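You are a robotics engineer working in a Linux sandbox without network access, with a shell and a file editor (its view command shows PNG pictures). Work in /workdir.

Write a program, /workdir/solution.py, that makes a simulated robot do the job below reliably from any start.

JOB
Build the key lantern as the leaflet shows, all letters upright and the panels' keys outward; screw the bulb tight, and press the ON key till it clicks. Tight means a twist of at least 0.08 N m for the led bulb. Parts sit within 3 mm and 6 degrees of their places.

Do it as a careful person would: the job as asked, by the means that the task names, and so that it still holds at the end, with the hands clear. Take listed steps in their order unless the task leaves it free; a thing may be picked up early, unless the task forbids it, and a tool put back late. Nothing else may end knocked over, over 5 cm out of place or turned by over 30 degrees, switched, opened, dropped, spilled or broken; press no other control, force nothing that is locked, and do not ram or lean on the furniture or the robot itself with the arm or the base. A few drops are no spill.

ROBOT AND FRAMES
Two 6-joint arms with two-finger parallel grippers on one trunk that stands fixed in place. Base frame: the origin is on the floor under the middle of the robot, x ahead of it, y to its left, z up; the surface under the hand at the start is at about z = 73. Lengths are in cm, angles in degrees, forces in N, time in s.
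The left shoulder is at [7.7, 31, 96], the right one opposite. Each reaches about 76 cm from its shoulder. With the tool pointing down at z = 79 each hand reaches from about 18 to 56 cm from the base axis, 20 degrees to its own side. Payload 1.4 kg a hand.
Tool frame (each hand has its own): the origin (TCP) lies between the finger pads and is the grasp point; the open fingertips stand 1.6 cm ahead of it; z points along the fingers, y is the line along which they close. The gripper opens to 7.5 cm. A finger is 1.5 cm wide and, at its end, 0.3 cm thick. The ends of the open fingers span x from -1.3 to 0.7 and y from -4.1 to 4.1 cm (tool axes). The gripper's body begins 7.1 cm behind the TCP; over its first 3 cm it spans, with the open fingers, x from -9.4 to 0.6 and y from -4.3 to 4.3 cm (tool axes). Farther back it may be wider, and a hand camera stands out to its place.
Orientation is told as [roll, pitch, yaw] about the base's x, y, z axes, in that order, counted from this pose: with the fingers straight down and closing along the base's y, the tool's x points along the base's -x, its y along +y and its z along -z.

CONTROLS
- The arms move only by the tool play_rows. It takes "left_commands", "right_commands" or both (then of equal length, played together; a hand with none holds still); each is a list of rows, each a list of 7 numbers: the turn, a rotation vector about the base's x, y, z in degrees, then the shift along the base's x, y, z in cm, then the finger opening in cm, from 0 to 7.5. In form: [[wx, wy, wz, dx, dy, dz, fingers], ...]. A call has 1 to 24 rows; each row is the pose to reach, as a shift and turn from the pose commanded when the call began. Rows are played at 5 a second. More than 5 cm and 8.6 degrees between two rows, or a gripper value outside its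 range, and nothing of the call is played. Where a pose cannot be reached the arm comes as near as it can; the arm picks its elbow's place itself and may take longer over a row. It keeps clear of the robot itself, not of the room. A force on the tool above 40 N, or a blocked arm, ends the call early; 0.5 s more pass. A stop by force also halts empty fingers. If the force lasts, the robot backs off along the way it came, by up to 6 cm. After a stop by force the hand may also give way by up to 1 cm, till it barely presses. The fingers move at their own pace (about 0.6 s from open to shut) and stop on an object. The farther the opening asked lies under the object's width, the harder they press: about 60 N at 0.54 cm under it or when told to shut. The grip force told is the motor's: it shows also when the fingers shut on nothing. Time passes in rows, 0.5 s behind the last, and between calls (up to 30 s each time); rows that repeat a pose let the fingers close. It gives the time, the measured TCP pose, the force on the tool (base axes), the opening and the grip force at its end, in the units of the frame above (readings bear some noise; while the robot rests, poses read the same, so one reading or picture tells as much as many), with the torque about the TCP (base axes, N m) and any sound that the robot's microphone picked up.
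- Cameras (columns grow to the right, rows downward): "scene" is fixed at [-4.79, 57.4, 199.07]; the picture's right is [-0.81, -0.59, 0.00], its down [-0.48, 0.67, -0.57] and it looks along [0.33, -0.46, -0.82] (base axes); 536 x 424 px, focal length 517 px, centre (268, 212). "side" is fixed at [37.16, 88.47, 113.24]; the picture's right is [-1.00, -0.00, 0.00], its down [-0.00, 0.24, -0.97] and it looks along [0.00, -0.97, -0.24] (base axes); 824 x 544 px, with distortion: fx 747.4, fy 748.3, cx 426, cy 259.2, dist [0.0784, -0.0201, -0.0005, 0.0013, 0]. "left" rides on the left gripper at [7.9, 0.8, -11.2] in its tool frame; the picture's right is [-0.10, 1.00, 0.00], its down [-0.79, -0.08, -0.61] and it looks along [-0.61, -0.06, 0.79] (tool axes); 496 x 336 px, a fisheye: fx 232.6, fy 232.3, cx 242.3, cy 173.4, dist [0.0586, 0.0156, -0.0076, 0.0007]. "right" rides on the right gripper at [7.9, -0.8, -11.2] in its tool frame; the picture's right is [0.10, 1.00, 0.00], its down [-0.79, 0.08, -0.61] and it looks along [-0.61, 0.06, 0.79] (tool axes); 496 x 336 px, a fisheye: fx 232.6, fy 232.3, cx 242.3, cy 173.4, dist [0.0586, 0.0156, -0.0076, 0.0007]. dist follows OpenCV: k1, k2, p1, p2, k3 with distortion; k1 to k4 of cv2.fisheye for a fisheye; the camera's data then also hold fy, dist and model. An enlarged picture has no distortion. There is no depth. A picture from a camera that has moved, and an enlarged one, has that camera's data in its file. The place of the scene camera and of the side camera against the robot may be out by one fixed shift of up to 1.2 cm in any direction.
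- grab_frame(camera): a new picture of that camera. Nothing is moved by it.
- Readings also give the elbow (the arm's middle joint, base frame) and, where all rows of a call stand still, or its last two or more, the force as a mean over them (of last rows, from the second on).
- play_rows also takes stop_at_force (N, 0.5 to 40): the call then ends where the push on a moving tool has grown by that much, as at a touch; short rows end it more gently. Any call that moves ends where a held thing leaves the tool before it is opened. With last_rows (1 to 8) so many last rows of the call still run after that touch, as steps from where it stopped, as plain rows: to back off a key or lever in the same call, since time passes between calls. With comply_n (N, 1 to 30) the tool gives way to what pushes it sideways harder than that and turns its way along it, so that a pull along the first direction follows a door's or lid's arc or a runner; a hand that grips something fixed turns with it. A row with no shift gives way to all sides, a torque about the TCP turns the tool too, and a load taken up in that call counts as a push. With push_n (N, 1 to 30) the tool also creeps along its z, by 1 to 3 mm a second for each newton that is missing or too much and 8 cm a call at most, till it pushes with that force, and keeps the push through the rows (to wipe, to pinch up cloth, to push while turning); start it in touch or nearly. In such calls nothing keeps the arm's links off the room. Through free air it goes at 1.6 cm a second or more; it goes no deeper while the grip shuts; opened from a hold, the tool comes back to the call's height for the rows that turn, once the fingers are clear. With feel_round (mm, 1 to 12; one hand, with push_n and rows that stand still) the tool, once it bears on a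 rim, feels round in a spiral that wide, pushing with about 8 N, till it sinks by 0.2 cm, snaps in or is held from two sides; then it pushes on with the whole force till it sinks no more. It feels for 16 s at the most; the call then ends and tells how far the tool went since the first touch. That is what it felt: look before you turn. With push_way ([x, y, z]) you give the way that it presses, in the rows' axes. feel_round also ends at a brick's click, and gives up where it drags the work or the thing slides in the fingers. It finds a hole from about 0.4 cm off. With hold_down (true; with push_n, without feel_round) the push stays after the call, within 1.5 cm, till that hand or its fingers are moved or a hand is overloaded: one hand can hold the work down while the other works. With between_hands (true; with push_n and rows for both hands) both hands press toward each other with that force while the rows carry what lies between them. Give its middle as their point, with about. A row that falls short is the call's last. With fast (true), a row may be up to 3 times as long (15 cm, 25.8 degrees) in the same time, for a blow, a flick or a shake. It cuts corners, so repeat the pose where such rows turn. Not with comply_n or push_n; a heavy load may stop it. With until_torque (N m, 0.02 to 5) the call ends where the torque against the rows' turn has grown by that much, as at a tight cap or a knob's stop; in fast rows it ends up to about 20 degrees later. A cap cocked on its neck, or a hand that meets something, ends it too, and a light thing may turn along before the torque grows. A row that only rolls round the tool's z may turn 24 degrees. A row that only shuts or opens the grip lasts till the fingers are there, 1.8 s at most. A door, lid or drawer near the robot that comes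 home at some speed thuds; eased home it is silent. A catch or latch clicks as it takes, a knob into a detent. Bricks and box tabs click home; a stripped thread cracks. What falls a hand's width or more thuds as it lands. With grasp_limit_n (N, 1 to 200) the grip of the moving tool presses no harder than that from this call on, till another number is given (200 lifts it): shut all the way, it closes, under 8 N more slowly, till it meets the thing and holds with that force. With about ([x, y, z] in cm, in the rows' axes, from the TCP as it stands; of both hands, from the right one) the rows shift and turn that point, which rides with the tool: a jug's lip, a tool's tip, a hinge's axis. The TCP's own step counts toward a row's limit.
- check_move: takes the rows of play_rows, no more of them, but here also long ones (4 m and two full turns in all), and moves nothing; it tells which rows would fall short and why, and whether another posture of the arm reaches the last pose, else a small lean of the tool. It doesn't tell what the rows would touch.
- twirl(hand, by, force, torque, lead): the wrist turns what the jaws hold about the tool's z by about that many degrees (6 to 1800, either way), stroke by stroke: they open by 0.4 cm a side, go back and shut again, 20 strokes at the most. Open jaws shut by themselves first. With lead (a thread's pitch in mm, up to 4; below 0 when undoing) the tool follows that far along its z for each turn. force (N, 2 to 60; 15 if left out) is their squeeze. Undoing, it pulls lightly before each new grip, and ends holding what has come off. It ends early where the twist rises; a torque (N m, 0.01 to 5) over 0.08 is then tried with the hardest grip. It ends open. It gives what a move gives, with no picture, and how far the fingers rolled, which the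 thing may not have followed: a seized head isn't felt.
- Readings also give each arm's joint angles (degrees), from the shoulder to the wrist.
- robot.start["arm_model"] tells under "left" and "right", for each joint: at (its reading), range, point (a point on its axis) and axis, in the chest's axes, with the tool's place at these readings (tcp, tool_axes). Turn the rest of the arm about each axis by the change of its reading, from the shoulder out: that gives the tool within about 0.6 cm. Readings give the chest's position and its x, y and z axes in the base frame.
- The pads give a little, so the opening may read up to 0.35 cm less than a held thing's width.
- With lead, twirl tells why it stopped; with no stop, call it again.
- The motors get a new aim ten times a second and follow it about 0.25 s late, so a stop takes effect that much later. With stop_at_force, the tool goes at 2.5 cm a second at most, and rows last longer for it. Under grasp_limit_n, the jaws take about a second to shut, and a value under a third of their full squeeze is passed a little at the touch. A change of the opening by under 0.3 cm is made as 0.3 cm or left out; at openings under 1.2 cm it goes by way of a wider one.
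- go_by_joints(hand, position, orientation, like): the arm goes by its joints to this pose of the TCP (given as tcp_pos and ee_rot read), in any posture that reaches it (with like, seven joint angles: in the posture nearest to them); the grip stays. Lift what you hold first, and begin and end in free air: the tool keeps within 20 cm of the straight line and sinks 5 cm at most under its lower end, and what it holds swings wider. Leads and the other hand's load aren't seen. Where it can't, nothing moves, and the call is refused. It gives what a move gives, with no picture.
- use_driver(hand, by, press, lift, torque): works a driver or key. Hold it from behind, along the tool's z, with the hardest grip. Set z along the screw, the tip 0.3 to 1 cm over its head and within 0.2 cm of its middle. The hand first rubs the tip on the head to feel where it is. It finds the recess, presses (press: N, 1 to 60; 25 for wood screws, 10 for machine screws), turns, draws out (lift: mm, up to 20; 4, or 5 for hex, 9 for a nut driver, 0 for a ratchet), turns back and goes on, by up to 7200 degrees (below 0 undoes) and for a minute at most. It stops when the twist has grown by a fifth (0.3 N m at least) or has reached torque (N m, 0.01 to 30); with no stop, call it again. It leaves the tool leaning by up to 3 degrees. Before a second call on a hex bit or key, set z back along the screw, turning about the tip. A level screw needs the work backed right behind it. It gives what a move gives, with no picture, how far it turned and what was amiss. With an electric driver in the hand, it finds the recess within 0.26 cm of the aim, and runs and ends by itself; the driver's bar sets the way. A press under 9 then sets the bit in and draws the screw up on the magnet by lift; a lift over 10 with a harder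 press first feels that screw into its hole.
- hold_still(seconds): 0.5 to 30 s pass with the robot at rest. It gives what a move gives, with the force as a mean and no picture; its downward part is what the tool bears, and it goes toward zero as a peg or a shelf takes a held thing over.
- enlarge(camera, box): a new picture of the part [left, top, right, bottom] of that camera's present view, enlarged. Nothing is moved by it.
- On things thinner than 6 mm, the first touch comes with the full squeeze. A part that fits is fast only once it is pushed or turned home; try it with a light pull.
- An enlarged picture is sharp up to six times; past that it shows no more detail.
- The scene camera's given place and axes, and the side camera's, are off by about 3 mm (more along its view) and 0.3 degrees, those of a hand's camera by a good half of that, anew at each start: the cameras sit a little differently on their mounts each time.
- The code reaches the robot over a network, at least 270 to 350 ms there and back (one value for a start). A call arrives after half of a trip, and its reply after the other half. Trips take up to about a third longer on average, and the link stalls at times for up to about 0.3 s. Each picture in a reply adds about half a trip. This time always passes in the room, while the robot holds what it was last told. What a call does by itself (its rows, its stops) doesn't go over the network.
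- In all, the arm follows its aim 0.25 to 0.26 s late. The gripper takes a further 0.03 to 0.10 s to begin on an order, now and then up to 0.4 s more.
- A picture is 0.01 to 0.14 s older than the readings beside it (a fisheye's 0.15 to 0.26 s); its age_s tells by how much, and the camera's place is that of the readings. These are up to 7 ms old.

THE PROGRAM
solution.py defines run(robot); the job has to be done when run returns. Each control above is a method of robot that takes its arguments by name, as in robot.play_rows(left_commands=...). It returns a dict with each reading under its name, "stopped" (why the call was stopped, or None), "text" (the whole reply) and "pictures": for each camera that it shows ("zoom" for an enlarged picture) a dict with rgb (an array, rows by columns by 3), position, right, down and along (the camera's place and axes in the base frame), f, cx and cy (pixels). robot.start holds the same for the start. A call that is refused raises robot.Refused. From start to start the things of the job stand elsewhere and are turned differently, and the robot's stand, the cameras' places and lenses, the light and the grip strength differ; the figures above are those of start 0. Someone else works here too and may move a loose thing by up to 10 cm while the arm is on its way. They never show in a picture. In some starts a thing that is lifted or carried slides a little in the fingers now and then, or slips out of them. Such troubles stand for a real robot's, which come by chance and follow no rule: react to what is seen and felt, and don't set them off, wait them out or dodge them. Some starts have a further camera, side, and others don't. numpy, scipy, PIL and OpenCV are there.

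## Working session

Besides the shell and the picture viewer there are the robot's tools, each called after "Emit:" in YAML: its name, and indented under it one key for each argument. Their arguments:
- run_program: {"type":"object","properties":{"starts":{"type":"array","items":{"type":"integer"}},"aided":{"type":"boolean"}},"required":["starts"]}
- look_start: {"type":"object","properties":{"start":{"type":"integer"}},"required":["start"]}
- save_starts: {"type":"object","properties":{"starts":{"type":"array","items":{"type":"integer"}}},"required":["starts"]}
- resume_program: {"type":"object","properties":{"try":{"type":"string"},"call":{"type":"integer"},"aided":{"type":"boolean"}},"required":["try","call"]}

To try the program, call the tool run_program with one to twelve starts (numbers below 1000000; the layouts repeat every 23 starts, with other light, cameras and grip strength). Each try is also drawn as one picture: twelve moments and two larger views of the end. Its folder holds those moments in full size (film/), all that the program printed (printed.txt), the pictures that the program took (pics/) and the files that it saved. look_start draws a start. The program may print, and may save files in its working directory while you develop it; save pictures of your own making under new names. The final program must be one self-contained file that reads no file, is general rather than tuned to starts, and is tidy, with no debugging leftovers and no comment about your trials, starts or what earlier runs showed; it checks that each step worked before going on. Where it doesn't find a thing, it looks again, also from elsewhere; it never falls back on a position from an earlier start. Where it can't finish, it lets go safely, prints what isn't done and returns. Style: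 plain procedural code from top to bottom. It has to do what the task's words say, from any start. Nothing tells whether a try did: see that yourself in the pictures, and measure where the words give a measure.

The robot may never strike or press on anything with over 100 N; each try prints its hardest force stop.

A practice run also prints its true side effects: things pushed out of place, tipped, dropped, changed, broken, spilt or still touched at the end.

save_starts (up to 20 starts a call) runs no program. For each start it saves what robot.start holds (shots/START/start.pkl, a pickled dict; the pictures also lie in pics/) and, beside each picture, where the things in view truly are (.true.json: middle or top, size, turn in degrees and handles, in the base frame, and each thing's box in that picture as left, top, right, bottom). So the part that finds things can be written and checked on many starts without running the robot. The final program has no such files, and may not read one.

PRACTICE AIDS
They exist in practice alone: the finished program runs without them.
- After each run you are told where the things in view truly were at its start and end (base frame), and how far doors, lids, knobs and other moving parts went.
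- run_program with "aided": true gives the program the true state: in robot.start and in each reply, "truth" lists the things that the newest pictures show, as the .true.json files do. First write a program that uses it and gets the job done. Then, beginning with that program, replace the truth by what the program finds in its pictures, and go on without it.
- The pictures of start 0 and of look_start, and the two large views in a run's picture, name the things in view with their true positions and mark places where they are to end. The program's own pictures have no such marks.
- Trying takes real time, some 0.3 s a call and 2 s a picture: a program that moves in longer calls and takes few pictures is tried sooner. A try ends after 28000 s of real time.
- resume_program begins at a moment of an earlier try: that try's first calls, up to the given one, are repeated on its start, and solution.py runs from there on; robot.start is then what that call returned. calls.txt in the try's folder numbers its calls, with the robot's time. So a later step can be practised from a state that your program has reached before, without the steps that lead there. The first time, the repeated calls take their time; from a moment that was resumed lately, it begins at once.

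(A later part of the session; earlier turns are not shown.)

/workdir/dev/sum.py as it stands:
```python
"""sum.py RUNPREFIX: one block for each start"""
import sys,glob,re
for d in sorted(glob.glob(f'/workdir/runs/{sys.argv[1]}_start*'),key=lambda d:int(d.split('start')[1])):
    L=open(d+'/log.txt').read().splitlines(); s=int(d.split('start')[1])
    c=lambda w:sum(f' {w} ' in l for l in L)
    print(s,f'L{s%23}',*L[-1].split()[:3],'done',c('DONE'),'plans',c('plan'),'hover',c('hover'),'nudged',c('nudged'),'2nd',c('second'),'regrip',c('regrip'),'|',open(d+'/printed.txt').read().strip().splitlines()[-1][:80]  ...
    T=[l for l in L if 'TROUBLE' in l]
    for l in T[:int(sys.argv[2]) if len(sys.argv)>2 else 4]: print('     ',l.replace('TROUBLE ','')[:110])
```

Emit:
run_program:
  starts: [230,232,234,237,242,244,246,248,249,231,235,245]
  aided: true

```text
start 230: the program ran to its end; ended at 707 s after 366 calls; force stops 0; side effects: none; picture: runs/038_start230/film.png
truly, at the start (base frame, cm): lantern plinth middle [46.4, -10.2, 75.7], turned -80.0 degrees; frosted tube middle [57.2, 3.9, 77.9], turned 136.0 degrees; corner post middle [61.0, -36.8, 81.1], turned 82.0 degrees; corner post middle [60.2, -42.3, 81.1], turned -8.0 degrees; corner post middle [59.4, -47.9, 81.1], turned 82.0 degrees; corner post middle [58.6, -53.4, 81.1], turned 172.0 degrees; cream key panel middle [40.1, 20.3, 79.4], turned -92.0 degrees; red key panel middle [45.5, 20.1, 79.4], turned -92.0 degrees; cream key panel middle [56.3, 19.7, 79.4], turned -92.0 degrees; red key panel middle [50.9, 19.9, 79.4], turned -92.0 degrees; top frame middle [44.1, -36.0, 74.5], turned 111.0 degrees; lantern roof middle [43.6, -55.0, 75.5], turned -84.0 degrees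; led bulb middle [40.6, 3.5, 75.2], turned -79.0 degrees; red keycap middle [60.5, -33.1, 74.6], turned 11.0 degrees; post board middle [51.2, -43.9, 74.5], turned -98.0 degrees; panel board middle [48.7, 15.0, 74.9], turned -92.0 degrees
truly, at the end (base frame, cm): lantern plinth middle [41.3, -7.7, 75.7], turned 83.0 degrees; frosted tube middle [39.7, -7.5, 80.2], turned 96.0 degrees; corner post middle [44.0, -13.1, 81.3], turned 82.0 degrees; corner post middle [67.3, -43.2, 75.2], turned 171.0 degrees; corner post middle [59.4, -47.9, 81.1], turned 82.0 degrees; corner post middle [58.6, -53.4, 81.1], turned 172.0 degrees; cream key panel middle [40.1, 20.3, 79.4], turned -92.0 degrees; red key panel middle [45.5, 20.1, 79.4], turned -92.0 degrees; cream key panel middle [56.3, 19.7, 79.4], turned -92.0 degrees; red key panel middle [50.9, 19.9, 79.4], turned -92.0 degrees; top frame middle [44.1, -36.0, 74.5], turned 110.0 degrees; lantern roof middle [43.6, -55.0, 75.5], turned -84.0 degrees; led bulb middle [39.7, -7.5, 79.9], turned 162.0 degrees; red keycap middle [48.1, -8.5, 77.4], turned 83.0 degrees; post board middle [51.2, -43.9, 74.5], turned -98.0 degrees
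the post 2 is not as it was
cpu 63 placed 4

start 232: the program ran to its end; ended at 1117 s after 579 calls; force stops 0; side effects: none; picture: runs/038_start232/film.png
truly, at the start (base frame, cm): lantern plinth middle [45.6, -2.5, 75.7], turned -110.0 degrees; frosted tube middle [55.7, 22.0, 77.9], turned -18.0 degrees; corner post middle [53.5, -20.6, 81.1], turned 90.0 degrees; corner post middle [53.5, -26.2, 81.1], turned 0.0 degrees; corner post middle [53.5, -31.8, 81.1], turned 90.0 degrees; corner post middle [53.5, -37.4, 81.1], turned -180.0 degrees; cream key panel middle [36.2, 34.1, 79.4], turned -95.0 degrees; red key panel middle [41.5, 33.6, 79.4], turned -95.0 degrees; cream key panel middle [52.3, 32.7, 79.4], turned -95.0 degrees; red key panel middle [46.9, 33.1, 79.4], turned -95.0 degrees; top frame middle [40.8, -23.8, 74.5], turned -90.0 degrees; lantern roof middle [31.7, -36.9, 75.4], turned -172.0 degrees; led bulb middle [25.4, 28.4, 74.4], turned 40.0 degrees; red keycap middle [58.3, -41.2, 73.9], turned -9.0 degrees; post board middle [44.8, -29.0, 74.5], turned -90.0 degrees; panel board middle [44.5, 28.3, 74.9], turned -95.0 degrees
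truly, at the end (base frame, cm): lantern plinth middle [34.5, 0.8, 75.7], turned 167.0 degrees; frosted tube middle [34.2, -0.8, 80.2], turned -22.0 degrees; corner post middle [40.2, 2.9, 81.3], turned 165.0 degrees; corner post middle [28.1, -4.5, 81.3], turned -12.0 degrees; corner post middle [37.9, -6.8, 81.3], turned 76.0 degrees; corner post middle [48.3, -5.9, 73.9], turned 32.0 degrees; cream key panel middle [36.2, 34.1, 79.4], turned -95.0 degrees; red key panel middle [41.5, 33.6, 79.4], turned -95.0 degrees; cream key panel middle [52.3, 32.7, 79.4], turned -95.0 degrees; red key panel middle [46.9, 33.1, 79.4], turned -95.0 degrees; top frame middle [42.2, -23.3, 74.5], turned -92.0 degrees; lantern roof middle [32.3, -36.4, 75.3], turned -165.0 degrees; led bulb middle [34.1, -0.8, 79.9], turned 45.0 degrees; red keycap middle [36.1, 7.5, 77.4], turned 167.0 degrees; panel board middle [44.5, 28.3, 74.9], turned -95.0 degrees; post board middle [46.2, -28.5, 74.5], turned -92.0 degrees
no way to bring the post 4 to its place
cpu 113 placed 6

start 234: the program ran to its end; ended at 1156 s after 623 calls; force stops 0; side effects: none; picture: runs/038_start234/film.png
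truly, at the start (base frame, cm): lantern plinth middle [49.7, 2.5, 75.7], turned -128.0 degrees; frosted tube middle [55.3, 23.6, 77.9], turned -146.0 degrees; corner post middle [53.5, -20.6, 81.1], turned 90.0 degrees; corner post middle [53.5, -26.2, 81.1], turned 0.0 degrees; corner post middle [53.5, -31.8, 81.1], turned 90.0 degrees; corner post middle [53.5, -37.4, 81.1], turned 180.0 degrees; cream key panel middle [36.0, 33.0, 79.4], turned -90.0 degrees; red key panel middle [41.4, 33.0, 79.4], turned -90.0 degrees; cream key panel middle [52.2, 33.0, 79.4], turned -90.0 degrees; red key panel middle [46.8, 33.0, 79.4], turned -90.0 degrees; top frame middle [33.7, -18.7, 74.3], turned -20.0 degrees; lantern roof middle [31.0, -39.4, 75.3], turned 52.0 degrees; led bulb middle [30.7, 42.0, 74.4], turned 127.0 degrees; red keycap middle [57.2, -42.5, 74.0], turned -65.0 degrees; panel board middle [44.8, 28.0, 74.9], turned -90.0 degrees; post board middle [44.8, -29.0, 74.5], turned -90.0 degrees
truly, at the end (base frame, cm): lantern plinth middle [37.6, 5.1, 75.7], turned 174.0 degrees; frosted tube middle [37.4, 3.5, 80.2], turned -173.0 degrees; corner post middle [42.9, 7.9, 81.3], turned 175.0 degrees; corner post middle [31.9, -0.9, 81.4], turned -6.0 degrees; corner post middle [41.8, -2.0, 81.3], turned 84.0 degrees; corner post middle [33.0, 9.1, 81.4], turned -96.0 degrees; cream key panel middle [36.8, -1.9, 81.7], turned -6.0 degrees; red key panel middle [42.9, 2.9, 81.7], turned 84.0 degrees; cream key panel middle [38.0, 9.0, 81.7], turned 173.0 degrees; red key panel middle [32.0, 4.1, 81.7], turned -96.0 degrees; top frame middle [37.4, 3.5, 88.0], turned -6.0 degrees; lantern roof middle [37.4, 3.5, 89.6], turned 174.0 degrees; led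 bulb middle [37.4, 3.5, 79.9], turned -59.0 degrees; red keycap middle [38.3, 12.0, 77.4], turned 175.0 degrees; panel board middle [44.8, 28.0, 74.9], turned -90.0 degrees; post board middle [44.8, -29.0, 74.5], turned -90.0 degrees
cpu 102 placed 13

start 237: the program ran to its end; ended at 1173 s after 596 calls; force stops 0; side effects: none; picture: runs/038_start237/film.png
truly, at the start (base frame, cm): lantern plinth middle [48.8, -5.9, 75.7], turned -76.0 degrees; frosted tube middle [47.6, 17.8, 77.9], turned -85.0 degrees; corner post middle [54.3, -23.7, 81.1], turned 85.0 degrees; corner post middle [53.8, -29.3, 81.1], turned -5.0 degrees; corner post middle [53.3, -34.8, 81.1], turned 85.0 degrees; corner post middle [52.8, -40.4, 81.1], turned 175.0 degrees; cream key panel middle [39.3, 36.6, 79.4], turned -100.0 degrees; red key panel middle [44.6, 35.7, 79.4], turned -100.0 degrees; cream key panel middle [55.3, 33.8, 79.4], turned -100.0 degrees; red key panel middle [50.0, 34.8, 79.4], turned -100.0 degrees; top frame middle [41.4, -28.8, 74.5], turned 88.0 degrees; lantern roof middle [37.1, -42.1, 75.5], turned -35.0 degrees; led bulb middle [60.1, 16.7, 74.4], turned -86.0 degrees; red keycap middle [58.4, -22.4, 74.2], turned -54.0 degrees; post board middle [44.9, -31.3, 74.5], turned -95.0 degrees; panel board middle [47.1, 30.2, 74.9], turned -100.0 degrees
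truly, at the end (base frame, cm): lantern plinth middle [37.9, 2.6, 75.7], turned 88.0 degrees; frosted tube middle [36.3, 2.7, 80.2], turned -108.0 degrees; corner post middle [41.5, 7.5, 81.3], turned 178.0 degrees; corner post middle [31.1, -2.1, 81.3], turned -2.0 degrees; corner post middle [41.1, -2.5, 81.3], turned 87.0 degrees; corner post middle [31.5, 7.9, 81.3], turned -92.0 degrees; cream key panel middle [41.8, 2.5, 81.7], turned 88.0 degrees; red key panel middle [36.5, 8.2, 81.7], turned 178.0 degrees; cream key panel middle [30.8, 2.9, 81.7], turned -92.0 degrees; red key panel middle [36.1, -2.8, 81.7], turned -2.0 degrees; top frame middle [36.2, 2.6, 88.0], turned 88.0 degrees; lantern roof middle [36.2, 2.7, 89.5], turned -2.0 degrees; led bulb middle [36.3, 2.7, 79.9], turned -12.0 degrees; red keycap middle [44.8, 2.3, 77.4], turned 87.0 degrees; post board middle [44.9, -31.3, 74.5], turned -95.0 degrees; panel board middle [47.1, 30.2, 74.9], turned -100.0 degrees
cpu 107 placed 13

start 242: the program ran to its end; ended at 1036 s after 577 calls; force stops 0; side effects: none; picture: runs/038_start242/film.png
truly, at the start (base frame, cm): lantern plinth middle [50.5, -7.0, 75.7], turned 96.0 degrees; frosted tube middle [44.5, 17.8, 77.9], turned -32.0 degrees; corner post middle [53.5, -25.6, 81.1], turned 90.0 degrees; corner post middle [53.5, -31.2, 81.1], turned 0.0 degrees; corner post middle [53.5, -36.8, 81.1], turned 90.0 degrees; corner post middle [53.5, -42.4, 81.1], turned 180.0 degrees; cream key panel middle [36.7, 28.9, 79.4], turned -95.0 degrees; red key panel middle [42.1, 28.4, 79.4], turned -95.0 degrees; cream key panel middle [52.8, 27.4, 79.4], turned -95.0 degrees; red key panel middle [47.5, 27.9,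 79.4], turned -95.0 degrees; top frame middle [35.1, -23.1, 74.4], turned 92.0 degrees; lantern roof middle [42.8, -45.5, 75.5], turned 13.0 degrees; led bulb middle [43.7, 9.8, 74.7], turned -47.0 degrees; red keycap middle [58.1, -47.9, 73.7], turned -15.0 degrees; panel board middle [45.0, 23.1, 74.9], turned -95.0 degrees; post board middle [44.8, -34.0, 74.5], turned -90.0 degrees
truly, at the end (base frame, cm): lantern plinth middle [37.8, -3.8, 75.7], turned -8.0 degrees; frosted tube middle [38.0, -2.2, 80.2], turned -97.0 degrees; corner post middle [42.3, -7.8, 81.4], turned 82.0 degrees; corner post middle [32.3, -6.4, 81.4], turned -8.0 degrees; corner post middle [43.7, 2.1, 81.3], turned 172.0 degrees; corner post middle [33.7, 3.5, 81.3], turned -98.0 degrees; cream key panel middle [38.7, 3.3, 81.7], turned 172.0 degrees; red key panel middle [43.5, -2.9, 81.7], turned 82.0 degrees; cream key panel middle [37.2, -7.6, 81.7], turned -8.0 degrees; red key panel middle [32.5, -1.4, 81.7], turned -98.0 degrees; top frame middle [38.0, -2.1, 88.0], turned 172.0 degrees; lantern roof middle [38.0, -2.1, 89.6], turned 82.0 degrees; led bulb middle [38.0, -2.2, 79.9], turned 135.0 degrees; red keycap middle [36.8, -10.6, 77.4], turned -9.0 degrees; post board middle [44.8, -34.0, 74.5], turned -90.0 degrees; panel board middle [44.9, 23.1, 74.9], turned -95.0 degrees
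cpu 97 placed 13

start 244: the program ran to its end; ended at 244 s after 118 calls; force stops 0; side effects: none; picture: runs/038_start244/film.png
truly, at the start (base frame, cm): lantern plinth middle [48.7, -2.9, 75.7], turned 13.0 degrees; frosted tube middle [43.3, 17.3, 77.9], turned 105.0 degrees; corner post middle [53.5, -20.6, 81.1], turned 90.0 degrees; corner post middle [53.5, -26.2, 81.1], turned 0.0 degrees; corner post middle [53.5, -31.8, 81.1], turned 90.0 degrees; corner post middle [53.5, -37.4, 81.1], turned 180.0 degrees; cream key panel middle [35.8, 29.1, 79.4], turned -91.0 degrees; red key panel middle [41.2, 29.0, 79.4], turned -91.0 degrees; cream key panel middle [51.9, 28.7, 79.4], turned -91.0 degrees; red key panel middle [46.5, 28.8, 79.4], turned -91.0 degrees; top frame middle [35.2, -26.5, 74.5], turned 47.0 degrees; lantern roof middle [34.0, -42.8, 75.3], turned 91.0 degrees; led bulb middle [31.6, 18.0, 75.0], turned -161.0 degrees; red keycap middle [59.3, -20.5, 73.9], turned 96.0 degrees; panel board middle [44.4, 23.9, 74.9], turned -91.0 degrees; post board middle [44.8, -29.0, 74.5], turned -90.0 degrees
truly, at the end (base frame, cm): lantern plinth middle [36.6, -0.4, 75.7], turned 85.0 degrees; frosted tube middle [49.4, 19.1, 77.9], turned 104.0 degrees; corner post middle [53.5, -20.6, 81.1], turned 90.0 degrees; corner post middle [53.5, -26.2, 81.1], turned 0.0 degrees; corner post middle [53.5, -31.8, 81.1], turned 90.0 degrees; corner post middle [53.5, -37.4, 81.1], turned 180.0 degrees; cream key panel middle [35.8, 29.1, 79.4], turned -91.0 degrees; red key panel middle [41.2, 29.0, 79.4], turned -91.0 degrees; cream key panel middle [51.9, 28.7, 79.4], turned -91.0 degrees; red key panel middle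 [46.5, 28.8, 79.4], turned -91.0 degrees; top frame middle [35.2, -26.5, 74.5], turned 47.0 degrees; lantern roof middle [34.0, -42.8, 75.3], turned 91.0 degrees; led bulb middle [31.6, 18.0, 75.0], turned -161.0 degrees; red keycap middle [59.3, -20.5, 73.9], turned 96.0 degrees; post board middle [44.8, -29.0, 74.5], turned -90.0 degrees; panel board middle [44.4, 23.9, 74.9], turned -91.0 degrees
no way to bring the keycap to its place
cpu 47 placed 0

start 246: the program ran to its end; ended at 937 s after 479 calls; force stops 1, the hardest at 40 N; side effects: lantern bulb is still touched; picture: runs/038_start246/film.png
truly, at the start (base frame, cm): lantern plinth middle [49.1, -5.2, 75.7], turned 175.0 degrees; frosted tube middle [42.6, 18.6, 77.9], turned 59.0 degrees; corner post middle [53.5, -25.6, 81.1], turned 90.0 degrees; corner post middle [53.5, -31.2, 81.1], turned 0.0 degrees; corner post middle [53.5, -36.8, 81.1], turned 90.0 degrees; corner post middle [53.5, -42.4, 81.1], turned 180.0 degrees; cream key panel middle [36.8, 29.2, 79.4], turned -94.0 degrees; red key panel middle [42.1, 28.9, 79.4], turned -94.0 degrees; cream key panel middle [52.9, 28.2, 79.4], turned -94.0 degrees; red key panel middle [47.5, 28.5, 79.4], turned -94.0 degrees; top frame middle [36.4, -22.8, 74.5], turned -95.0 degrees; lantern roof middle [33.8, -47.5, 75.4], turned 12.0 degrees; led bulb middle [56.5, 43.0, 74.4], turned -56.0 degrees; red keycap middle [52.8, -48.7, 73.9], turned -77.0 degrees; post board middle [44.8, -34.0, 74.5], turned -90.0 degrees; panel board middle [45.2, 23.7, 74.9], turned -94.0 degrees
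truly, at the end (base frame, cm): lantern plinth middle [41.5, -16.3, 76.8], turned 0.0 degrees; frosted tube middle [42.6, 18.6, 77.9], turned 59.0 degrees; corner post middle [54.4, -25.5, 81.1], turned 91.0 degrees; corner post middle [56.3, -29.4, 82.0], turned 1.0 degrees; corner post middle [54.7, -36.7, 81.1], turned 91.0 degrees; corner post middle [54.8, -42.3, 81.1], turned -179.0 degrees; cream key panel middle [36.8, 29.2, 79.4], turned -94.0 degrees; red key panel middle [42.1, 28.9, 79.4], turned -94.0 degrees; cream key panel middle [52.9, 28.2, 79.4], turned -94.0 degrees; red key panel middle [47.5, 28.5, 79.4], turned -94.0 degrees; top frame middle [36.0, -22.4, 74.6], turned -97.0 degrees; lantern roof middle [34.9, -48.1, 75.3], turned 0.0 degrees; led bulb middle [20.5, -48.4, 95.3], turned -155.0 degrees; red keycap middle [41.6, -22.9, 79.5], turned 0.0 degrees; post board middle [45.9, -34.1, 74.5], turned -89.0 degrees; panel board middle [45.2, 23.7, 74.9], turned -94.0 degrees
cannot find the plinth
cpu 121 placed 1

start 248: the program ran to its end; ended at 1230 s after 666 calls; force stops 0; side effects: none; picture: runs/038_start248/film.png
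truly, at the start (base frame, cm): lantern plinth middle [47.0, 4.5, 75.7], turned -138.0 degrees; frosted tube middle [46.5, 23.8, 77.9], turned -128.0 degrees; corner post middle [52.4, -16.4, 81.1], turned 87.0 degrees; corner post middle [52.1, -22.0, 81.1], turned -3.0 degrees; corner post middle [51.9, -27.6, 81.1], turned 87.0 degrees; corner post middle [51.6, -33.2, 81.1], turned 177.0 degrees; cream key panel middle [38.5, 40.3, 79.4], turned -89.0 degrees; red key panel middle [43.9, 40.4, 79.4], turned -89.0 degrees; cream key panel middle [54.7, 40.5, 79.4], turned -89.0 degrees; red key panel middle [49.3, 40.4, 79.4], turned -89.0 degrees; top frame middle [41.5, -16.3, 74.5], turned -175.0 degrees; lantern roof middle [31.3, -35.7, 75.5], turned -47.0 degrees; led bulb middle [32.2, 17.1, 74.4], turned 13.0 degrees; red keycap middle [43.8, -38.6, 73.9], turned 96.0 degrees; post board middle [43.3, -24.4, 74.5], turned -93.0 degrees; panel board middle [47.3, 35.4, 74.9], turned -89.0 degrees
truly, at the end (base frame, cm): lantern plinth middle [36.8, 2.0, 75.7], turned -177.0 degrees; frosted tube middle [36.9, 0.4, 80.2], turned 50.0 degrees; corner post middle [41.6, 5.7, 81.4], turned -176.0 degrees; corner post middle [32.1, -4.8, 81.4], turned 3.0 degrees; corner post middle [42.2, -4.3, 81.4], turned 93.0 degrees; corner post middle [31.6, 5.2, 81.3], turned -87.0 degrees; cream key panel middle [37.1, -5.1, 81.7], turned 3.0 degrees; red key panel middle [42.4, 0.7, 81.7], turned 93.0 degrees; cream key panel middle [36.5, 5.9, 81.7], turned -178.0 degrees; red key panel middle [31.4, 0.2, 81.7], turned -87.0 degrees; top frame middle [36.9, 0.4, 88.0], turned -177.0 degrees; lantern roof middle [36.9, 0.4, 89.6], turned -87.0 degrees; led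 bulb middle [36.9, 0.4, 79.9], turned 7.0 degrees; red keycap middle [36.4, 8.9, 77.4], turned -177.0 degrees; panel board middle [47.1, 35.4, 74.9], turned -89.0 degrees; post board middle [43.3, -24.4, 74.5], turned -93.0 degrees
cpu 129 placed 13

start 249: the program ran to its end; ended at 275 s after 116 calls; force stops 0; side effects: none; picture: runs/038_start249/film.png
truly, at the start (base frame, cm): lantern plinth middle [50.1, -12.6, 75.7], turned -2.0 degrees; frosted tube middle [55.1, 6.1, 77.9], turned -34.0 degrees; corner post middle [54.1, -34.9, 81.1], turned 96.0 degrees; corner post middle [54.6, -40.5, 81.1], turned 6.0 degrees; corner post middle [55.2, -46.1, 81.1], turned 96.0 degrees; corner post middle [55.7, -51.6, 81.1], turned -174.0 degrees; cream key panel middle [36.0, 18.0, 79.4], turned -90.0 degrees; red key panel middle [41.4, 18.0, 79.4], turned -90.0 degrees; cream key panel middle [52.2, 18.0, 79.4], turned -90.0 degrees; red key panel middle [46.8, 18.0, 79.4], turned -90.0 degrees; top frame middle [42.7, -33.5, 74.5], turned -30.0 degrees; lantern roof middle [44.2, -56.1, 75.5], turned -129.0 degrees; led bulb middle [65.4, 19.3, 74.4], turned -140.0 degrees; red keycap middle [57.7, -55.4, 74.6], turned 161.0 degrees; post board middle [46.2, -44.1, 74.5], turned -84.0 degrees; panel board middle [44.8, 13.0, 74.9], turned -90.0 degrees
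truly, at the end (base frame, cm): lantern plinth middle [38.5, -8.4, 75.7], turned 81.0 degrees; frosted tube middle [55.1, 6.1, 77.9], turned -34.0 degrees; corner post middle [54.1, -34.9, 81.1], turned 96.0 degrees; corner post middle [54.6, -40.5, 81.1], turned 6.0 degrees; corner post middle [55.2, -46.1, 81.1], turned 96.0 degrees; corner post middle [55.7, -51.6, 81.1], turned -174.0 degrees; cream key panel middle [36.0, 18.0, 79.4], turned -90.0 degrees; red key panel middle [41.4, 18.0, 79.4], turned -90.0 degrees; cream key panel middle [52.2, 18.0, 79.4], turned -90.0 degrees; red key panel middle [46.8, 18.0, 79.4], turned -90.0 degrees; top frame middle [42.7, -33.5, 74.5], turned -30.0 degrees; lantern roof middle [44.2, -56.1, 75.5], turned -129.0 degrees; led bulb middle [65.4, 19.3, 74.4], turned -140.0 degrees; red keycap middle [57.7, -55.4, 74.6], turned 161.0 degrees; post board middle [46.2, -44.1, 74.5], turned -84.0 degrees
no way to bring the keycap to its place
cpu 50 placed 0

start 231: the program ran to its end; ended at 1176 s after 647 calls; force stops 0; side effects: none; picture: runs/038_start231/film.png
truly, at the start (base frame, cm): lantern plinth middle [47.7, -7.4, 75.7], turned -85.0 degrees; frosted tube middle [54.3, 3.5, 77.1], turned 62.0 degrees; corner post middle [60.9, -29.1, 81.1], turned 96.0 degrees; corner post middle [61.4, -34.6, 81.1], turned 6.0 degrees; corner post middle [62.0, -40.2, 81.1], turned 96.0 degrees; corner post middle [62.6, -45.8, 81.1], turned -174.0 degrees; cream key panel middle [43.1, 26.1, 79.4], turned -88.0 degrees; red key panel middle [48.5, 26.3, 79.4], turned -88.0 degrees; cream key panel middle [59.2, 26.7, 79.4], turned -88.0 degrees; red key panel middle [53.9, 26.5, 79.4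], turned -88.0 degrees; top frame middle [51.3, -26.9, 74.5], turned 11.0 degrees; lantern roof middle [41.8, -52.5, 75.4], turned 42.0 degrees; led bulb middle [34.4, 35.2, 74.4], turned -140.0 degrees; red keycap middle [36.8, -31.7, 73.7], turned 35.0 degrees; post board middle [53.0, -38.3, 74.5], turned -84.0 degrees
truly, at the end (base frame, cm): lantern plinth middle [40.6, -1.5, 75.7], turned 0.0 degrees; frosted tube middle [40.6, 0.1, 80.2], turned -99.0 degrees; corner post middle [45.6, -4.9, 81.4], turned 90.0 degrees; corner post middle [35.6, -4.9, 81.4], turned 0.0 degrees; corner post middle [45.6, 5.1, 81.4], turned 180.0 degrees; corner post middle [35.6, 5.1, 81.4], turned -90.0 degrees; cream key panel middle [40.5, -5.4, 81.7], turned 0.0 degrees; red key panel middle [35.1, 0.1, 81.7], turned -90.0 degrees; cream key panel middle [40.6, 5.6, 81.7], turned -180.0 degrees; red key panel middle [46.1, 0.1, 81.7], turned 90.0 degrees; top frame middle [40.6, 0.1, 88.0], turned 90.0 degrees; lantern roof middle [40.6, 0.1, 89.6], turned 180.0 degrees; led bulb middle [40.6, 0.1, 79.9], turned 3.0 degrees; red keycap middle [40.6, -8.4, 77.4], turned 0.0 degrees; post board middle [53.0, -38.3, 74.5], turned -84.0 degrees
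cpu 108 placed 13

start 235: the program ran to its end; ended at 1229 s after 675 calls; force stops 0; side effects: none; picture: runs/038_start235/film.png
truly, at the start (base frame, cm): lantern plinth middle [52.7, -10.7, 75.7], turned -149.0 degrees; frosted tube middle [64.3, 7.4, 77.2], turned 39.0 degrees; corner post middle [58.1, -34.0, 81.1], turned 86.0 degrees; corner post middle [57.6, -39.6, 81.1], turned -4.0 degrees; corner post middle [57.2, -45.2, 81.1], turned 86.0 degrees; corner post middle [56.8, -50.8, 81.1], turned 176.0 degrees; cream key panel middle [40.3, 24.4, 79.4], turned -96.0 degrees; red key panel middle [45.7, 23.8, 79.4], turned -96.0 degrees; cream key panel middle [56.4, 22.6, 79.4], turned -96.0 degrees; red key panel middle [51.1, 23.2, 79.4], turned -96.0 degrees; top frame middle [48.3, -34.9, 74.5], turned -100.0 degrees; lantern roof middle [38.3, -52.0, 75.5], turned -32.0 degrees; led bulb middle [35.6, 5.2, 74.4], turned -68.0 degrees; red keycap middle [50.1, -52.0, 74.6], turned 7.0 degrees; panel board middle [48.5, 18.4, 74.9], turned -96.0 degrees; post board middle [48.7, -41.7, 74.5], turned -94.0 degrees
truly, at the end (base frame, cm): lantern plinth middle [40.4, -7.1, 75.7], turned -2.0 degrees; frosted tube middle [40.5, -5.5, 80.2], turned 4.0 degrees; corner post middle [45.3, -10.6, 81.3], turned 88.0 degrees; corner post middle [35.3, -10.3, 81.3], turned -2.0 degrees; corner post middle [45.6, -0.6, 81.4], turned 178.0 degrees; corner post middle [35.6, -0.3, 81.4], turned -92.0 degrees; cream key panel middle [40.6, 0.0, 81.7], turned 178.0 degrees; red key panel middle [46.0, -5.6, 81.7], turned 88.0 degrees; cream key panel middle [40.3, -10.9, 81.7], turned -2.0 degrees; red key panel middle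 [34.9, -5.3, 81.7], turned -92.0 degrees; top frame middle [40.5, -5.5, 88.0], turned -2.0 degrees; lantern roof middle [40.5, -5.5, 89.6], turned -2.0 degrees; led bulb middle [40.5, -5.5, 79.9], turned 127.0 degrees; red keycap middle [40.2, -14.0, 77.4], turned -5.0 degrees; post board middle [48.7, -41.7, 74.5], turned -94.0 degrees
cpu 114 placed 13

start 245: the program ran to its end; ended at 1241 s after 686 calls; force stops 0; side effects: none; picture: runs/038_start245/film.png
truly, at the start (base frame, cm): lantern plinth middle [50.0, -10.5, 75.7], turned 100.0 degrees; frosted tube middle [60.8, 4.6, 75.4], turned 88.0 degrees; corner post middle [57.5, -35.3, 81.1], turned 86.0 degrees; corner post middle [57.1, -40.9, 81.1], turned -4.0 degrees; corner post middle [56.7, -46.5, 81.1], turned 86.0 degrees; corner post middle [56.3, -52.1, 81.1], turned 176.0 degrees; cream key panel middle [37.2, 22.6, 79.4], turned -99.0 degrees; red key panel middle [42.6, 21.8, 79.4], turned -99.0 degrees; cream key panel middle [53.2, 20.2, 79.4], turned -99.0 degrees; red key panel middle [47.9, 21.0, 79.4], turned -99.0 degrees; top frame middle [37.7, -32.8, 74.4], turned -14.0 degrees; lantern roof middle [40.0, -55.5, 75.5], turned 118.0 degrees; led bulb middle [34.5, 7.5, 75.3], turned -95.0 degrees; red keycap middle [49.3, -44.6, 74.6], turned 118.0 degrees; post board middle [48.2, -43.1, 74.5], turned -94.0 degrees; panel board middle [45.1, 16.4, 74.9], turned -99.0 degrees
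truly, at the end (base frame, cm): lantern plinth middle [37.1, -7.6, 75.7], turned 81.0 degrees; frosted tube middle [35.5, -7.4, 80.2], turned -21.0 degrees; corner post middle [39.6, -13.1, 81.3], turned 81.0 degrees; corner post middle [29.7, -11.5, 81.3], turned -9.0 degrees; corner post middle [41.2, -3.2, 81.4], turned 171.0 degrees; corner post middle [31.3, -1.6, 81.3], turned -99.0 degrees; cream key panel middle [30.0, -6.5, 81.7], turned -99.0 degrees; red key panel middle [34.5, -12.8, 81.7], turned -9.0 degrees; cream key panel middle [40.9, -8.3, 81.7], turned 81.0 degrees; red key panel middle [36.3, -1.9, 81.7], turned 171.0 degrees; top frame middle [35.5, -7.4, 88.0], turned -9.0 degrees; lantern roof middle [35.5, -7.3, 89.6], turned -99.0 degrees; led bulb middle [35.5, -7.4, 79.9], turned -106.0 degrees; red keycap middle [43.9, -8.8, 77.4], turned 82.0 degrees; post board middle [48.2, -43.0, 74.5], turned -94.0 degrees
cpu 116 placed 13
```

```bash
cd /workdir; python3 dev/sum.py 038 6; cd dev; python3 r8.py 038_start244:$(grep TROUBLE ../runs/038_start244/log.txt | head -1 | awk '{print $1}'):keycap 038_start249:$(grep TROUBLE ../runs/038_start249/log.txt | head -1 | awk '{print $1}'):keycap
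```

```text
230 L0 208 c365 t=702 done 6 plans 14 hover 4 nudged 0 2nd 1 regrip 0 | cpu 63 placed 4
      159 c291 t=544 post 2 INJECTED drop
      166 c302 t=563 post 2 the post 2 is not as it was
      172 c311 t=582 post 2 the post 2 is not as it was
      178 c320 t=602 post 2 the post 2 is not as it was
      184 c329 t=623 post 2 the post 2 is not as it was
      190 c338 t=642 post 2 the post 2 is not as it was
231 L1 412 c646 t=1170 done 15 plans 16 hover 15 nudged 3 2nd 9 regrip 1 | cpu 108 placed 13
232 L2 323 c578 t=1112 done 8 plans 16 hover 6 nudged 3 2nd 1 regrip 0 | cpu 113 placed 6
      246 c422 t=778 post 4 INJECTED drop
      254 c440 t=817 post 4 no way to bring the post 4 to its place
      257 c447 t=839 post 4 no way to bring the post 4 to its place
      260 c453 t=858 post 4 no way to bring the post 4 to its place
      263 c459 t=876 post 4 no way to bring the post 4 to its place
      285 c496 t=953 post 4 the post 4 is not as it was
234 L4 372 c622 t=1150 done 15 plans 15 hover 14 nudged 3 2nd 6 regrip 0 | cpu 102 placed 13
      250 c451 t=834 panel 2 INJECTED drop
235 L5 430 c674 t=1224 done 15 plans 15 hover 17 nudged 4 2nd 13 regrip 1 | cpu 114 placed 13
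237 L7 372 c595 t=1167 done 15 plans 16 hover 13 nudged 0 2nd 5 regrip 0 | cpu 107 placed 13
       42 c80 t=161 keycap no way to bring the keycap to its place
       45 c86 t=178 keycap no way to bring the keycap to its place
       48 c94 t=205 keycap no way to bring the keycap to its place
       51 c102 t=232 keycap no way to bring the keycap to its place
      336 c539 t=1072 frame INJECTED drop
242 L12 366 c576 t=1030 done 15 plans 15 hover 14 nudged 0 2nd 7 regrip 0 | cpu 97 placed 13
      346 c542 t=975 roof INJECTED drop
244 L14 72 c116 t=233 done 1 plans 1 hover 0 nudged 0 2nd 0 regrip 0 | cpu 47 placed 0
       47 c82 t=152 keycap no way to bring the keycap to its place
       50 c86 t=160 keycap no way to bring the keycap to its place
       53 c90 t=169 keycap no way to bring the keycap to its place
       56 c94 t=179 keycap no way to bring the keycap to its place
       59 c98 t=189 keycap no way to bring the keycap to its place
       62 c102 t=199 keycap no way to bring the keycap to its place
245 L15 444 c685 t=1236 done 15 plans 16 hover 17 nudged 6 2nd 8 regrip 1 | cpu 116 placed 13
246 L16 284 c478 t=932 done 3 plans 8 hover 3 nudged 0 2nd 3 regrip 0 | cpu 121 placed 1
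      111 c181 t=340 keycap the fingers missed the keycap
      199 c302 t=564 bulb the plinth is not as it was
      239 c386 t=736 bulb cannot find the plinth
      241 c395 t=758 bulb the right arm was stopped: stopped in row 23 (right hand): the force on the tool passed it
      284 c478 t=932 bulb cannot find the plinth
248 L18 415 c665 t=1225 done 15 plans 19 hover 13 nudged 0 2nd 7 regrip 1 | cpu 129 placed 13
       37 c62 t=120 plinth the plinth is not as it was
      156 c273 t=525 tube the left arm was stopped: stopped in row 8 (left hand): the held thing left the tool; the 
      234 c409 t=779 post 3 INJECTED drop
249 L19 72 c115 t=267 done 1 plans 1 hover 0 nudged 0 2nd 0 regrip 0 | cpu 50 placed 0
       48 c83 t=159 keycap no way to bring the keycap to its place
       51 c87 t=168 keycap no way to bring the keycap to its place
       54 c91 t=183 keycap no way to bring the keycap to its place
       57 c95 t=197 keycap no way to bring the keycap to its place
       60 c99 t=212 keycap no way to bring the keycap to its place
       63 c103 t=226 keycap no way to bring the keycap to its place
keycap at [ 73.08 -13.9   73.86] axis [-0.55  0.81  0.19]
left unreachable -15.0 -15.0
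right n=124 best -2.26 by room tilt 60 margin 14
right n=124 best -2.38 by room tilt 60 margin 12
right n=124 best -2.57 by post board tilt 61 margin 5
right takings [inf inf inf inf inf inf]
truth [{'name': 'red keycap', 'centre': [59.3, -20.5, 73.9], 'size': [1.8, 1.8, 1.4], 'yaw': 96.0, 'tilt': 93, 'foot_top_z': [72.9, 74.8]}]
keycap at [ 58.07 -55.74  73.9 ] axis [0.04 0.02 1.  ]
left unreachable -143.0 -143.0
right n=673 best 0.25 by post board tilt 29 margin 10
right n=673 best 0.19 by post board tilt 23 margin 15
right n=673 best 0.02 by post board tilt 29 margin 11
right takings [inf inf inf inf inf inf]
truth [{'name': 'red keycap', 'centre': [57.7, -55.4, 74.6], 'size': [1.8, 1.8, 1.4], 'yaw': 161.0, 'tilt': 0, 'foot_top_z': [73.9, 75.2]}]
```

```bash
cd /workdir; grep keycap runs/038_start244/log.txt | head -12; grep keycap runs/038_start249/log.txt | head -8;  grep keycap runs/038_start237/log.txt | head -24; sed -n 60,200p runs/038_start246/log.txt | grep -v " round " | cut -c1-110
```

```text
  9 c15 t=20 identify keycap [0.66 6.3  1.  ]
 22 c37 t=66 identify keycap [0.76 7.94 1.  ]
 47 c82 t=152 TROUBLE keycap no way to bring the keycap to its place
 49 c86 t=160 identify keycap [0.72 7.84 1.  ]
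 50 c86 t=160 TROUBLE keycap no way to bring the keycap to its place
 52 c90 t=169 identify keycap [0.72 6.78 1.  ]
 53 c90 t=169 TROUBLE keycap no way to bring the keycap to its place
 55 c94 t=179 identify keycap [0.76 8.91 1.  ]
 56 c94 t=179 TROUBLE keycap no way to bring the keycap to its place
 58 c98 t=189 identify keycap [0.76 8.75 1.  ]
 59 c98 t=189 TROUBLE keycap no way to bring the keycap to its place
 61 c102 t=199 identify keycap [0.74 7.99 1.  ]
 15 c19 t=24 identify keycap [0.88 6.06 0.  ]
 26 c38 t=66 identify keycap [0.84 9.44 1.  ]
 48 c83 t=159 TROUBLE keycap no way to bring the keycap to its place
 50 c87 t=168 identify keycap [0.81 8.66 1.  ]
 51 c87 t=168 TROUBLE keycap no way to bring the keycap to its place
 53 c91 t=183 identify keycap [0.8  7.95 0.  ]
 54 c91 t=183 TROUBLE keycap no way to bring the keycap to its place
 56 c95 t=197 identify keycap [0.81 8.63 0.  ]
  9 c15 t=19 identify keycap [0.78 6.94 0.  ]
 20 c35 t=65 identify keycap [0.74 6.74 0.  ]
 42 c80 t=161 TROUBLE keycap no way to bring the keycap to its place
 44 c86 t=178 identify keycap [0.74 6.68 0.  ]
 45 c86 t=178 TROUBLE keycap no way to bring the keycap to its place
 47 c94 t=205 identify keycap [0.78 7.67 0.  ]
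 48 c94 t=205 TROUBLE keycap no way to bring the keycap to its place
 50 c102 t=232 identify keycap [0.76 7.33 0.  ]
 51 c102 t=232 TROUBLE keycap no way to bring the keycap to its place
 53 c110 t=260 identify keycap [0.78 8.   0.  ]
 54 c110 t=260 plan keycap ('right', 178, 103, 40)
 56 c114 t=270 refit keycap [ 0.73 12.    3.29  3.55  5.38]
 57 c114 t=270 letters keycap [ 0.08 90.09]
 58 c118 t=277 refit keycap [ 0.73 12.    3.05  4.15  5.13]
 59 c118 t=277 letters keycap [  0.08 179.76]
 60 c120 t=281 closed keycap [  1.68  -0.3    0.13  -0.37 -10.13  -1.35 -11.4 ]
 61 c122 t=282 refit keycap [0.79 1.   4.84 4.48 3.29]
 62 c122 t=282 onward keycap inf
 63 c122 t=282 stopover keycap [33.74 13.28 73.37 73.73]
 67 c126 t=291 refit keycap [0.79 1.   4.88 4.87 4.66]
 68 c136 t=313 identify keycap [ 0.85 10.62  0.  ]
 69 c136 t=313 left keycap [10.66 11.47 -3.76  0.64  1.48 -2.39]
 70 c136 t=313 plan keycap ('left', 22, 15, 7)
 73 c140 t=320 refit keycap [0.74 1.   7.77 7.56 7.22]
 59 c101 t=189 stopover keycap [ 45.51 -42.9   74.8  219.26]
 62 c105 t=197 refit keycap [0.62 1.   1.69 1.43 1.3 ]
 63 c113 t=211 identify keycap [0.74 5.84 0.  ]
 64 c115 t=216 identify keycap [0.89 7.36 0.  ]
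 65 c117 t=220 identify keycap [0.86 6.82 0.  ]
 66 c117 t=220 left keycap [-43.74  -3.8   -1.34 -86.84  61.06  80.48]
 67 c117 t=220 plan keycap ('right', 94, 14, 7)
 70 c121 t=227 refit keycap [0.71 4.   5.53 5.76 4.95]
 71 c121 t=227 letters keycap [  0.07 179.88]
 72 c123 t=230 refit keycap [0.7  1.   5.82 3.95 5.03]
 73 c123 t=230 letters keycap [0.31 0.37]
 74 c127 t=236 closed keycap [ 1.3  -0.14  0.17 -0.1  -0.42 -0.13  0.06]
 75 c129 t=237 refit keycap [0.63 1.   2.05 1.76 1.43]
 76 c129 t=237 onward keycap inf
 77 c129 t=237 stopover keycap [ 38.98 -35.18  74.75  94.05]
 81 c132 t=244 refit keycap [0.69 1.   2.68 1.52 1.29]
 82 c141 t=257 identify keycap [0.8  8.25 0.  ]
 83 c143 t=263 identify keycap [0.71 5.38 0.  ]
 84 c145 t=268 identify keycap [0.72 4.5  0.  ]
 85 c145 t=268 left keycap [ -36.9     3.4    -1.35  114.12   31.73 -105.9 ]
 86 c145 t=268 plan keycap ('right', 101, 19, 30)
 90 c149 t=279 refit keycap [ 0.8  12.    4.49  4.29  5.2 ]
 91 c149 t=279 letters keycap [  0.2  179.86]
 92 c151 t=282 refit keycap [ 0.84 12.    3.54  4.09  5.16]
 93 c151 t=282 letters keycap [  0.2  179.95]
 94 c153 t=285 closed keycap [ 1.67  0.07 -0.13 -0.11  0.03  0.25  0.09]
 95 c155 t=287 refit keycap [0.93 1.   5.62 5.34 5.21]
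 96 c155 t=287 onward keycap inf
 97 c155 t=287 stopover keycap [30.86 -9.86 73.37 73.54]
100 c159 t=296 refit keycap [0.91 4.   4.58 4.67 3.72]
101 c168 t=310 identify keycap [ 0.84 10.45  0.  ]
102 c168 t=310 left keycap [ -12.8    13.15   -3.93   -1.32    2.43 -179.91]
103 c168 t=310 plan keycap ('left', 71, 63, 10)
106 c173 t=328 refit keycap [ 0.83 12.    8.51  7.17  9.01]
107 c173 t=328 letters keycap [4.07 0.1 ]
108 c175 t=330 refit keycap [ 0.84  1.   10.22  9.57  9.11]
109 c175 t=330 letters keycap [3.71 0.12]
110 c179 t=337 closed keycap [  0.     0.23   0.14   0.02  -0.52   0.33 -24.03]
111 c181 t=340 TROUBLE keycap the fingers missed the keycap
112 c184 t=344 identify plinth [ 0.68 42.73  0.  ]
113 c186 t=347 identify plinth [ 0.87 61.44  0.  ]
114 c190 t=360 identify keycap [0.82 5.78 0.  ]
115 c192 t=364 identify keycap [ 0.85 10.45  0.  ]
116 c192 t=364 plan keycap ('left', 23, 16, 9)
119 c197 t=377 refit keycap [ 0.82 12.    6.96  8.62  8.63]
120 c197 t=377 letters keycap [2.66 0.09]
121 c199 t=380 refit keycap [0.79 1.   9.16 9.08 8.69]
122 c199 t=380 letters keycap [3.08 0.66]
123 c202 t=385 closed keycap [ 1.66  0.08 -0.05 -0.05  0.09  0.15 -0.01]
124 c204 t=386 refit keycap [0.81 1.   5.54 5.05 4.84]
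125 c204 t=386 onward keycap 8.0
126 c206 t=390 refit keycap [0.81 1.   5.59 5.   4.74]
127 c209 t=393 refit keycap [0.82 1.   5.73 5.13 4.84]
128 c211 t=396 hover keycap [-0.07  0.07  0.94  0.06  0.03  0.03]
129 c212 t=399 landed keycap [-0.06  0.03 -0.07 -0.03 -0.04 -0.22]
130 c213 t=399 refit keycap [0.8  1.   5.55 5.14 4.83]
131 c213 t=399 seen keycap [-0.1   0.03  0.03 -0.39 -0.03 -0.19]
132 c214 t=402 sunk keycap [-0.07  0.07 -0.07  0.09 -0.2  -0.07]
133 c218 t=406 refit keycap [0.78 1.   7.8  7.57 6.47]
134 c218 t=406 letters keycap [3.21 0.9 ]
135 c218 t=406 left keycap [-0.08  0.01  0.04 -0.09 -0.47 -0.16]
136 c218 t=406 press  ('left', 63, 10)
141 c222 t=412 refit keycap [ 0.85 12.    8.35  8.72  9.32]
142 c222 t=412 letters keycap [4.59 0.12]
143 c226 t=417 refit keycap [ 0.83  1.   10.25  9.5   9.08]
144 c226 t=417 letters keycap [4.27 0.09]
145 c228 t=421 closed keycap [ 1.66 -0.01 -0.07 -0.01  0.11 -0.09  0.  ]
146 c229 t=425 pressed  (12, True, [-1.7, 1.0, 10.5], None)
147 c233 t=429 refit keycap [ 0.83  1.   10.09  9.45  9.1 ]
148 c233 t=429 letters keycap [3.94 0.1 ]
149 c233 t=429 pressed keycap [-0.02 -0.03 -0.05  2.68  0.06 -0.71]
150 c233 t=429 DONE keycap 
151 c233 t=429 DONE plinth 
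152 c233 t=429 plan bulb ('left', 89, 15, 18)
154 c237 t=437 refit bulb [0.78 1.   5.82 5.82 5.29]
155 c241 t=442 refit bulb [0.79 1.   6.26 6.08 5.7 ]
156 c243 t=446 closed bulb [ 3.46 -0.14 -0.05 -0.04  0.   -0.33  0.11]
157 c245 t=448 refit bulb [0.85 1.   6.21 5.77 5.45]
158 c245 t=448 onward bulb inf
159 c245 t=448 stopover bulb [ 34.27 -11.45  74.75  74.9 ]
162 c249 t=457 refit bulb [0.75 1.   4.68 4.21 3.65]
163 c257 t=476 identify bulb [0.77 6.05 1.  ]
164 c257 t=476 left bulb [ -9.89   2.33  -4.05  57.22 -45.36 -32.51]
165 c257 t=476 plan bulb ('right', 20, 9, 6)
167 c261 t=480 refit bulb [ 0.82 12.    4.97  5.24  6.15]
168 c265 t=485 refit bulb [0.82 1.   6.67 6.45 6.38]
169 c267 t=489 closed bulb [ 3.26  0.03 -0.01  0.11 -0.42  0.07 -0.46]
170 c269 t=491 refit bulb [0.88 1.   6.75 6.18 5.83]
171 c269 t=491 onward bulb 11.0
172 c272 t=500 refit bulb [0.75 1.   4.64 1.64 1.64]
173 c272 t=500 doubt bulb [ 0.13 -0.98  0.19]
174 c275 t=508 swings bulb [0.76 4.01 0.82 4.96 0.78]
175 c275 t=508 second bulb [ 0.04 -0.01 -0.04 -0.48 -1.85 -0.07]
176 c275 t=508 doubt bulb [ 0.03 -0.4  -0.92]
177 c277 t=514 refit bulb [0.77 4.   4.32 4.52 4.2 ]
178 c281 t=519 refit bulb [0.73 4.   3.74 3.84 3.58]
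179 c282 t=521 hover bulb [-0.05  0.05  0.97  0.06 -0.01 -0.09]
180 c283 t=524 landed bulb [ 0.15  0.03  0.21  0.29 -0.35  0.5 ]
181 c284 t=524 refit bulb [0.78 1.   5.05 1.56 1.14]
182 c284 t=524 seen bulb [ 0.08 -0.07  0.29  0.18 -0.09  0.18]
183 c286 t=526 refit bulb [0.7  1.   3.86 3.17 1.98]
184 c286 t=526 doubt bulb [ 0.13 -0.98  0.21]
185 c288 t=532 swings bulb [0.83 4.97 0.82 5.07 0.07]
186 c288 t=532 second bulb [ 0.06 -0.03 -0.07 -1.95 -1.7  -0.79]
187 c288 t=532 doubt bulb [ 0.04 -0.23 -0.97]
188 c290 t=538 refit bulb [0.68 1.   3.44 2.18 2.01]
189 c292 t=541 refit bulb [0.77 4.   4.28 4.46 4.21]
190 c295 t=545 hover bulb [ 0.09 -0.09  1.11 -0.16 -0.16 -0.09]
191 c296 t=548 landed bulb [ 0.03 -0.05  0.25 -0.37 -0.31 -0.13]
192 c297 t=548 refit bulb [0.77 1.   4.86 2.98 1.73]
193 c297 t=548 seen bulb [ 0.05  0.    0.26 -0.32 -0.02 -0.03]
194 c299 t=550 refit bulb [0.73 1.   3.86 3.82 3.54]
195 c299 t=550 doubt bulb [ 0.2  -0.96  0.28]
196 c301 t=557 swings bulb [0.71 3.61 0.78 4.71 0.37]
197 c301 t=557 second bulb [ 0.03 -0.01 -0.07 -0.98  0.65 -0.79]
198 c301 t=557 doubt bulb [ 0.04 -0.95 -0.32]
199 c302 t=564 TROUBLE bulb the plinth is not as it was
```

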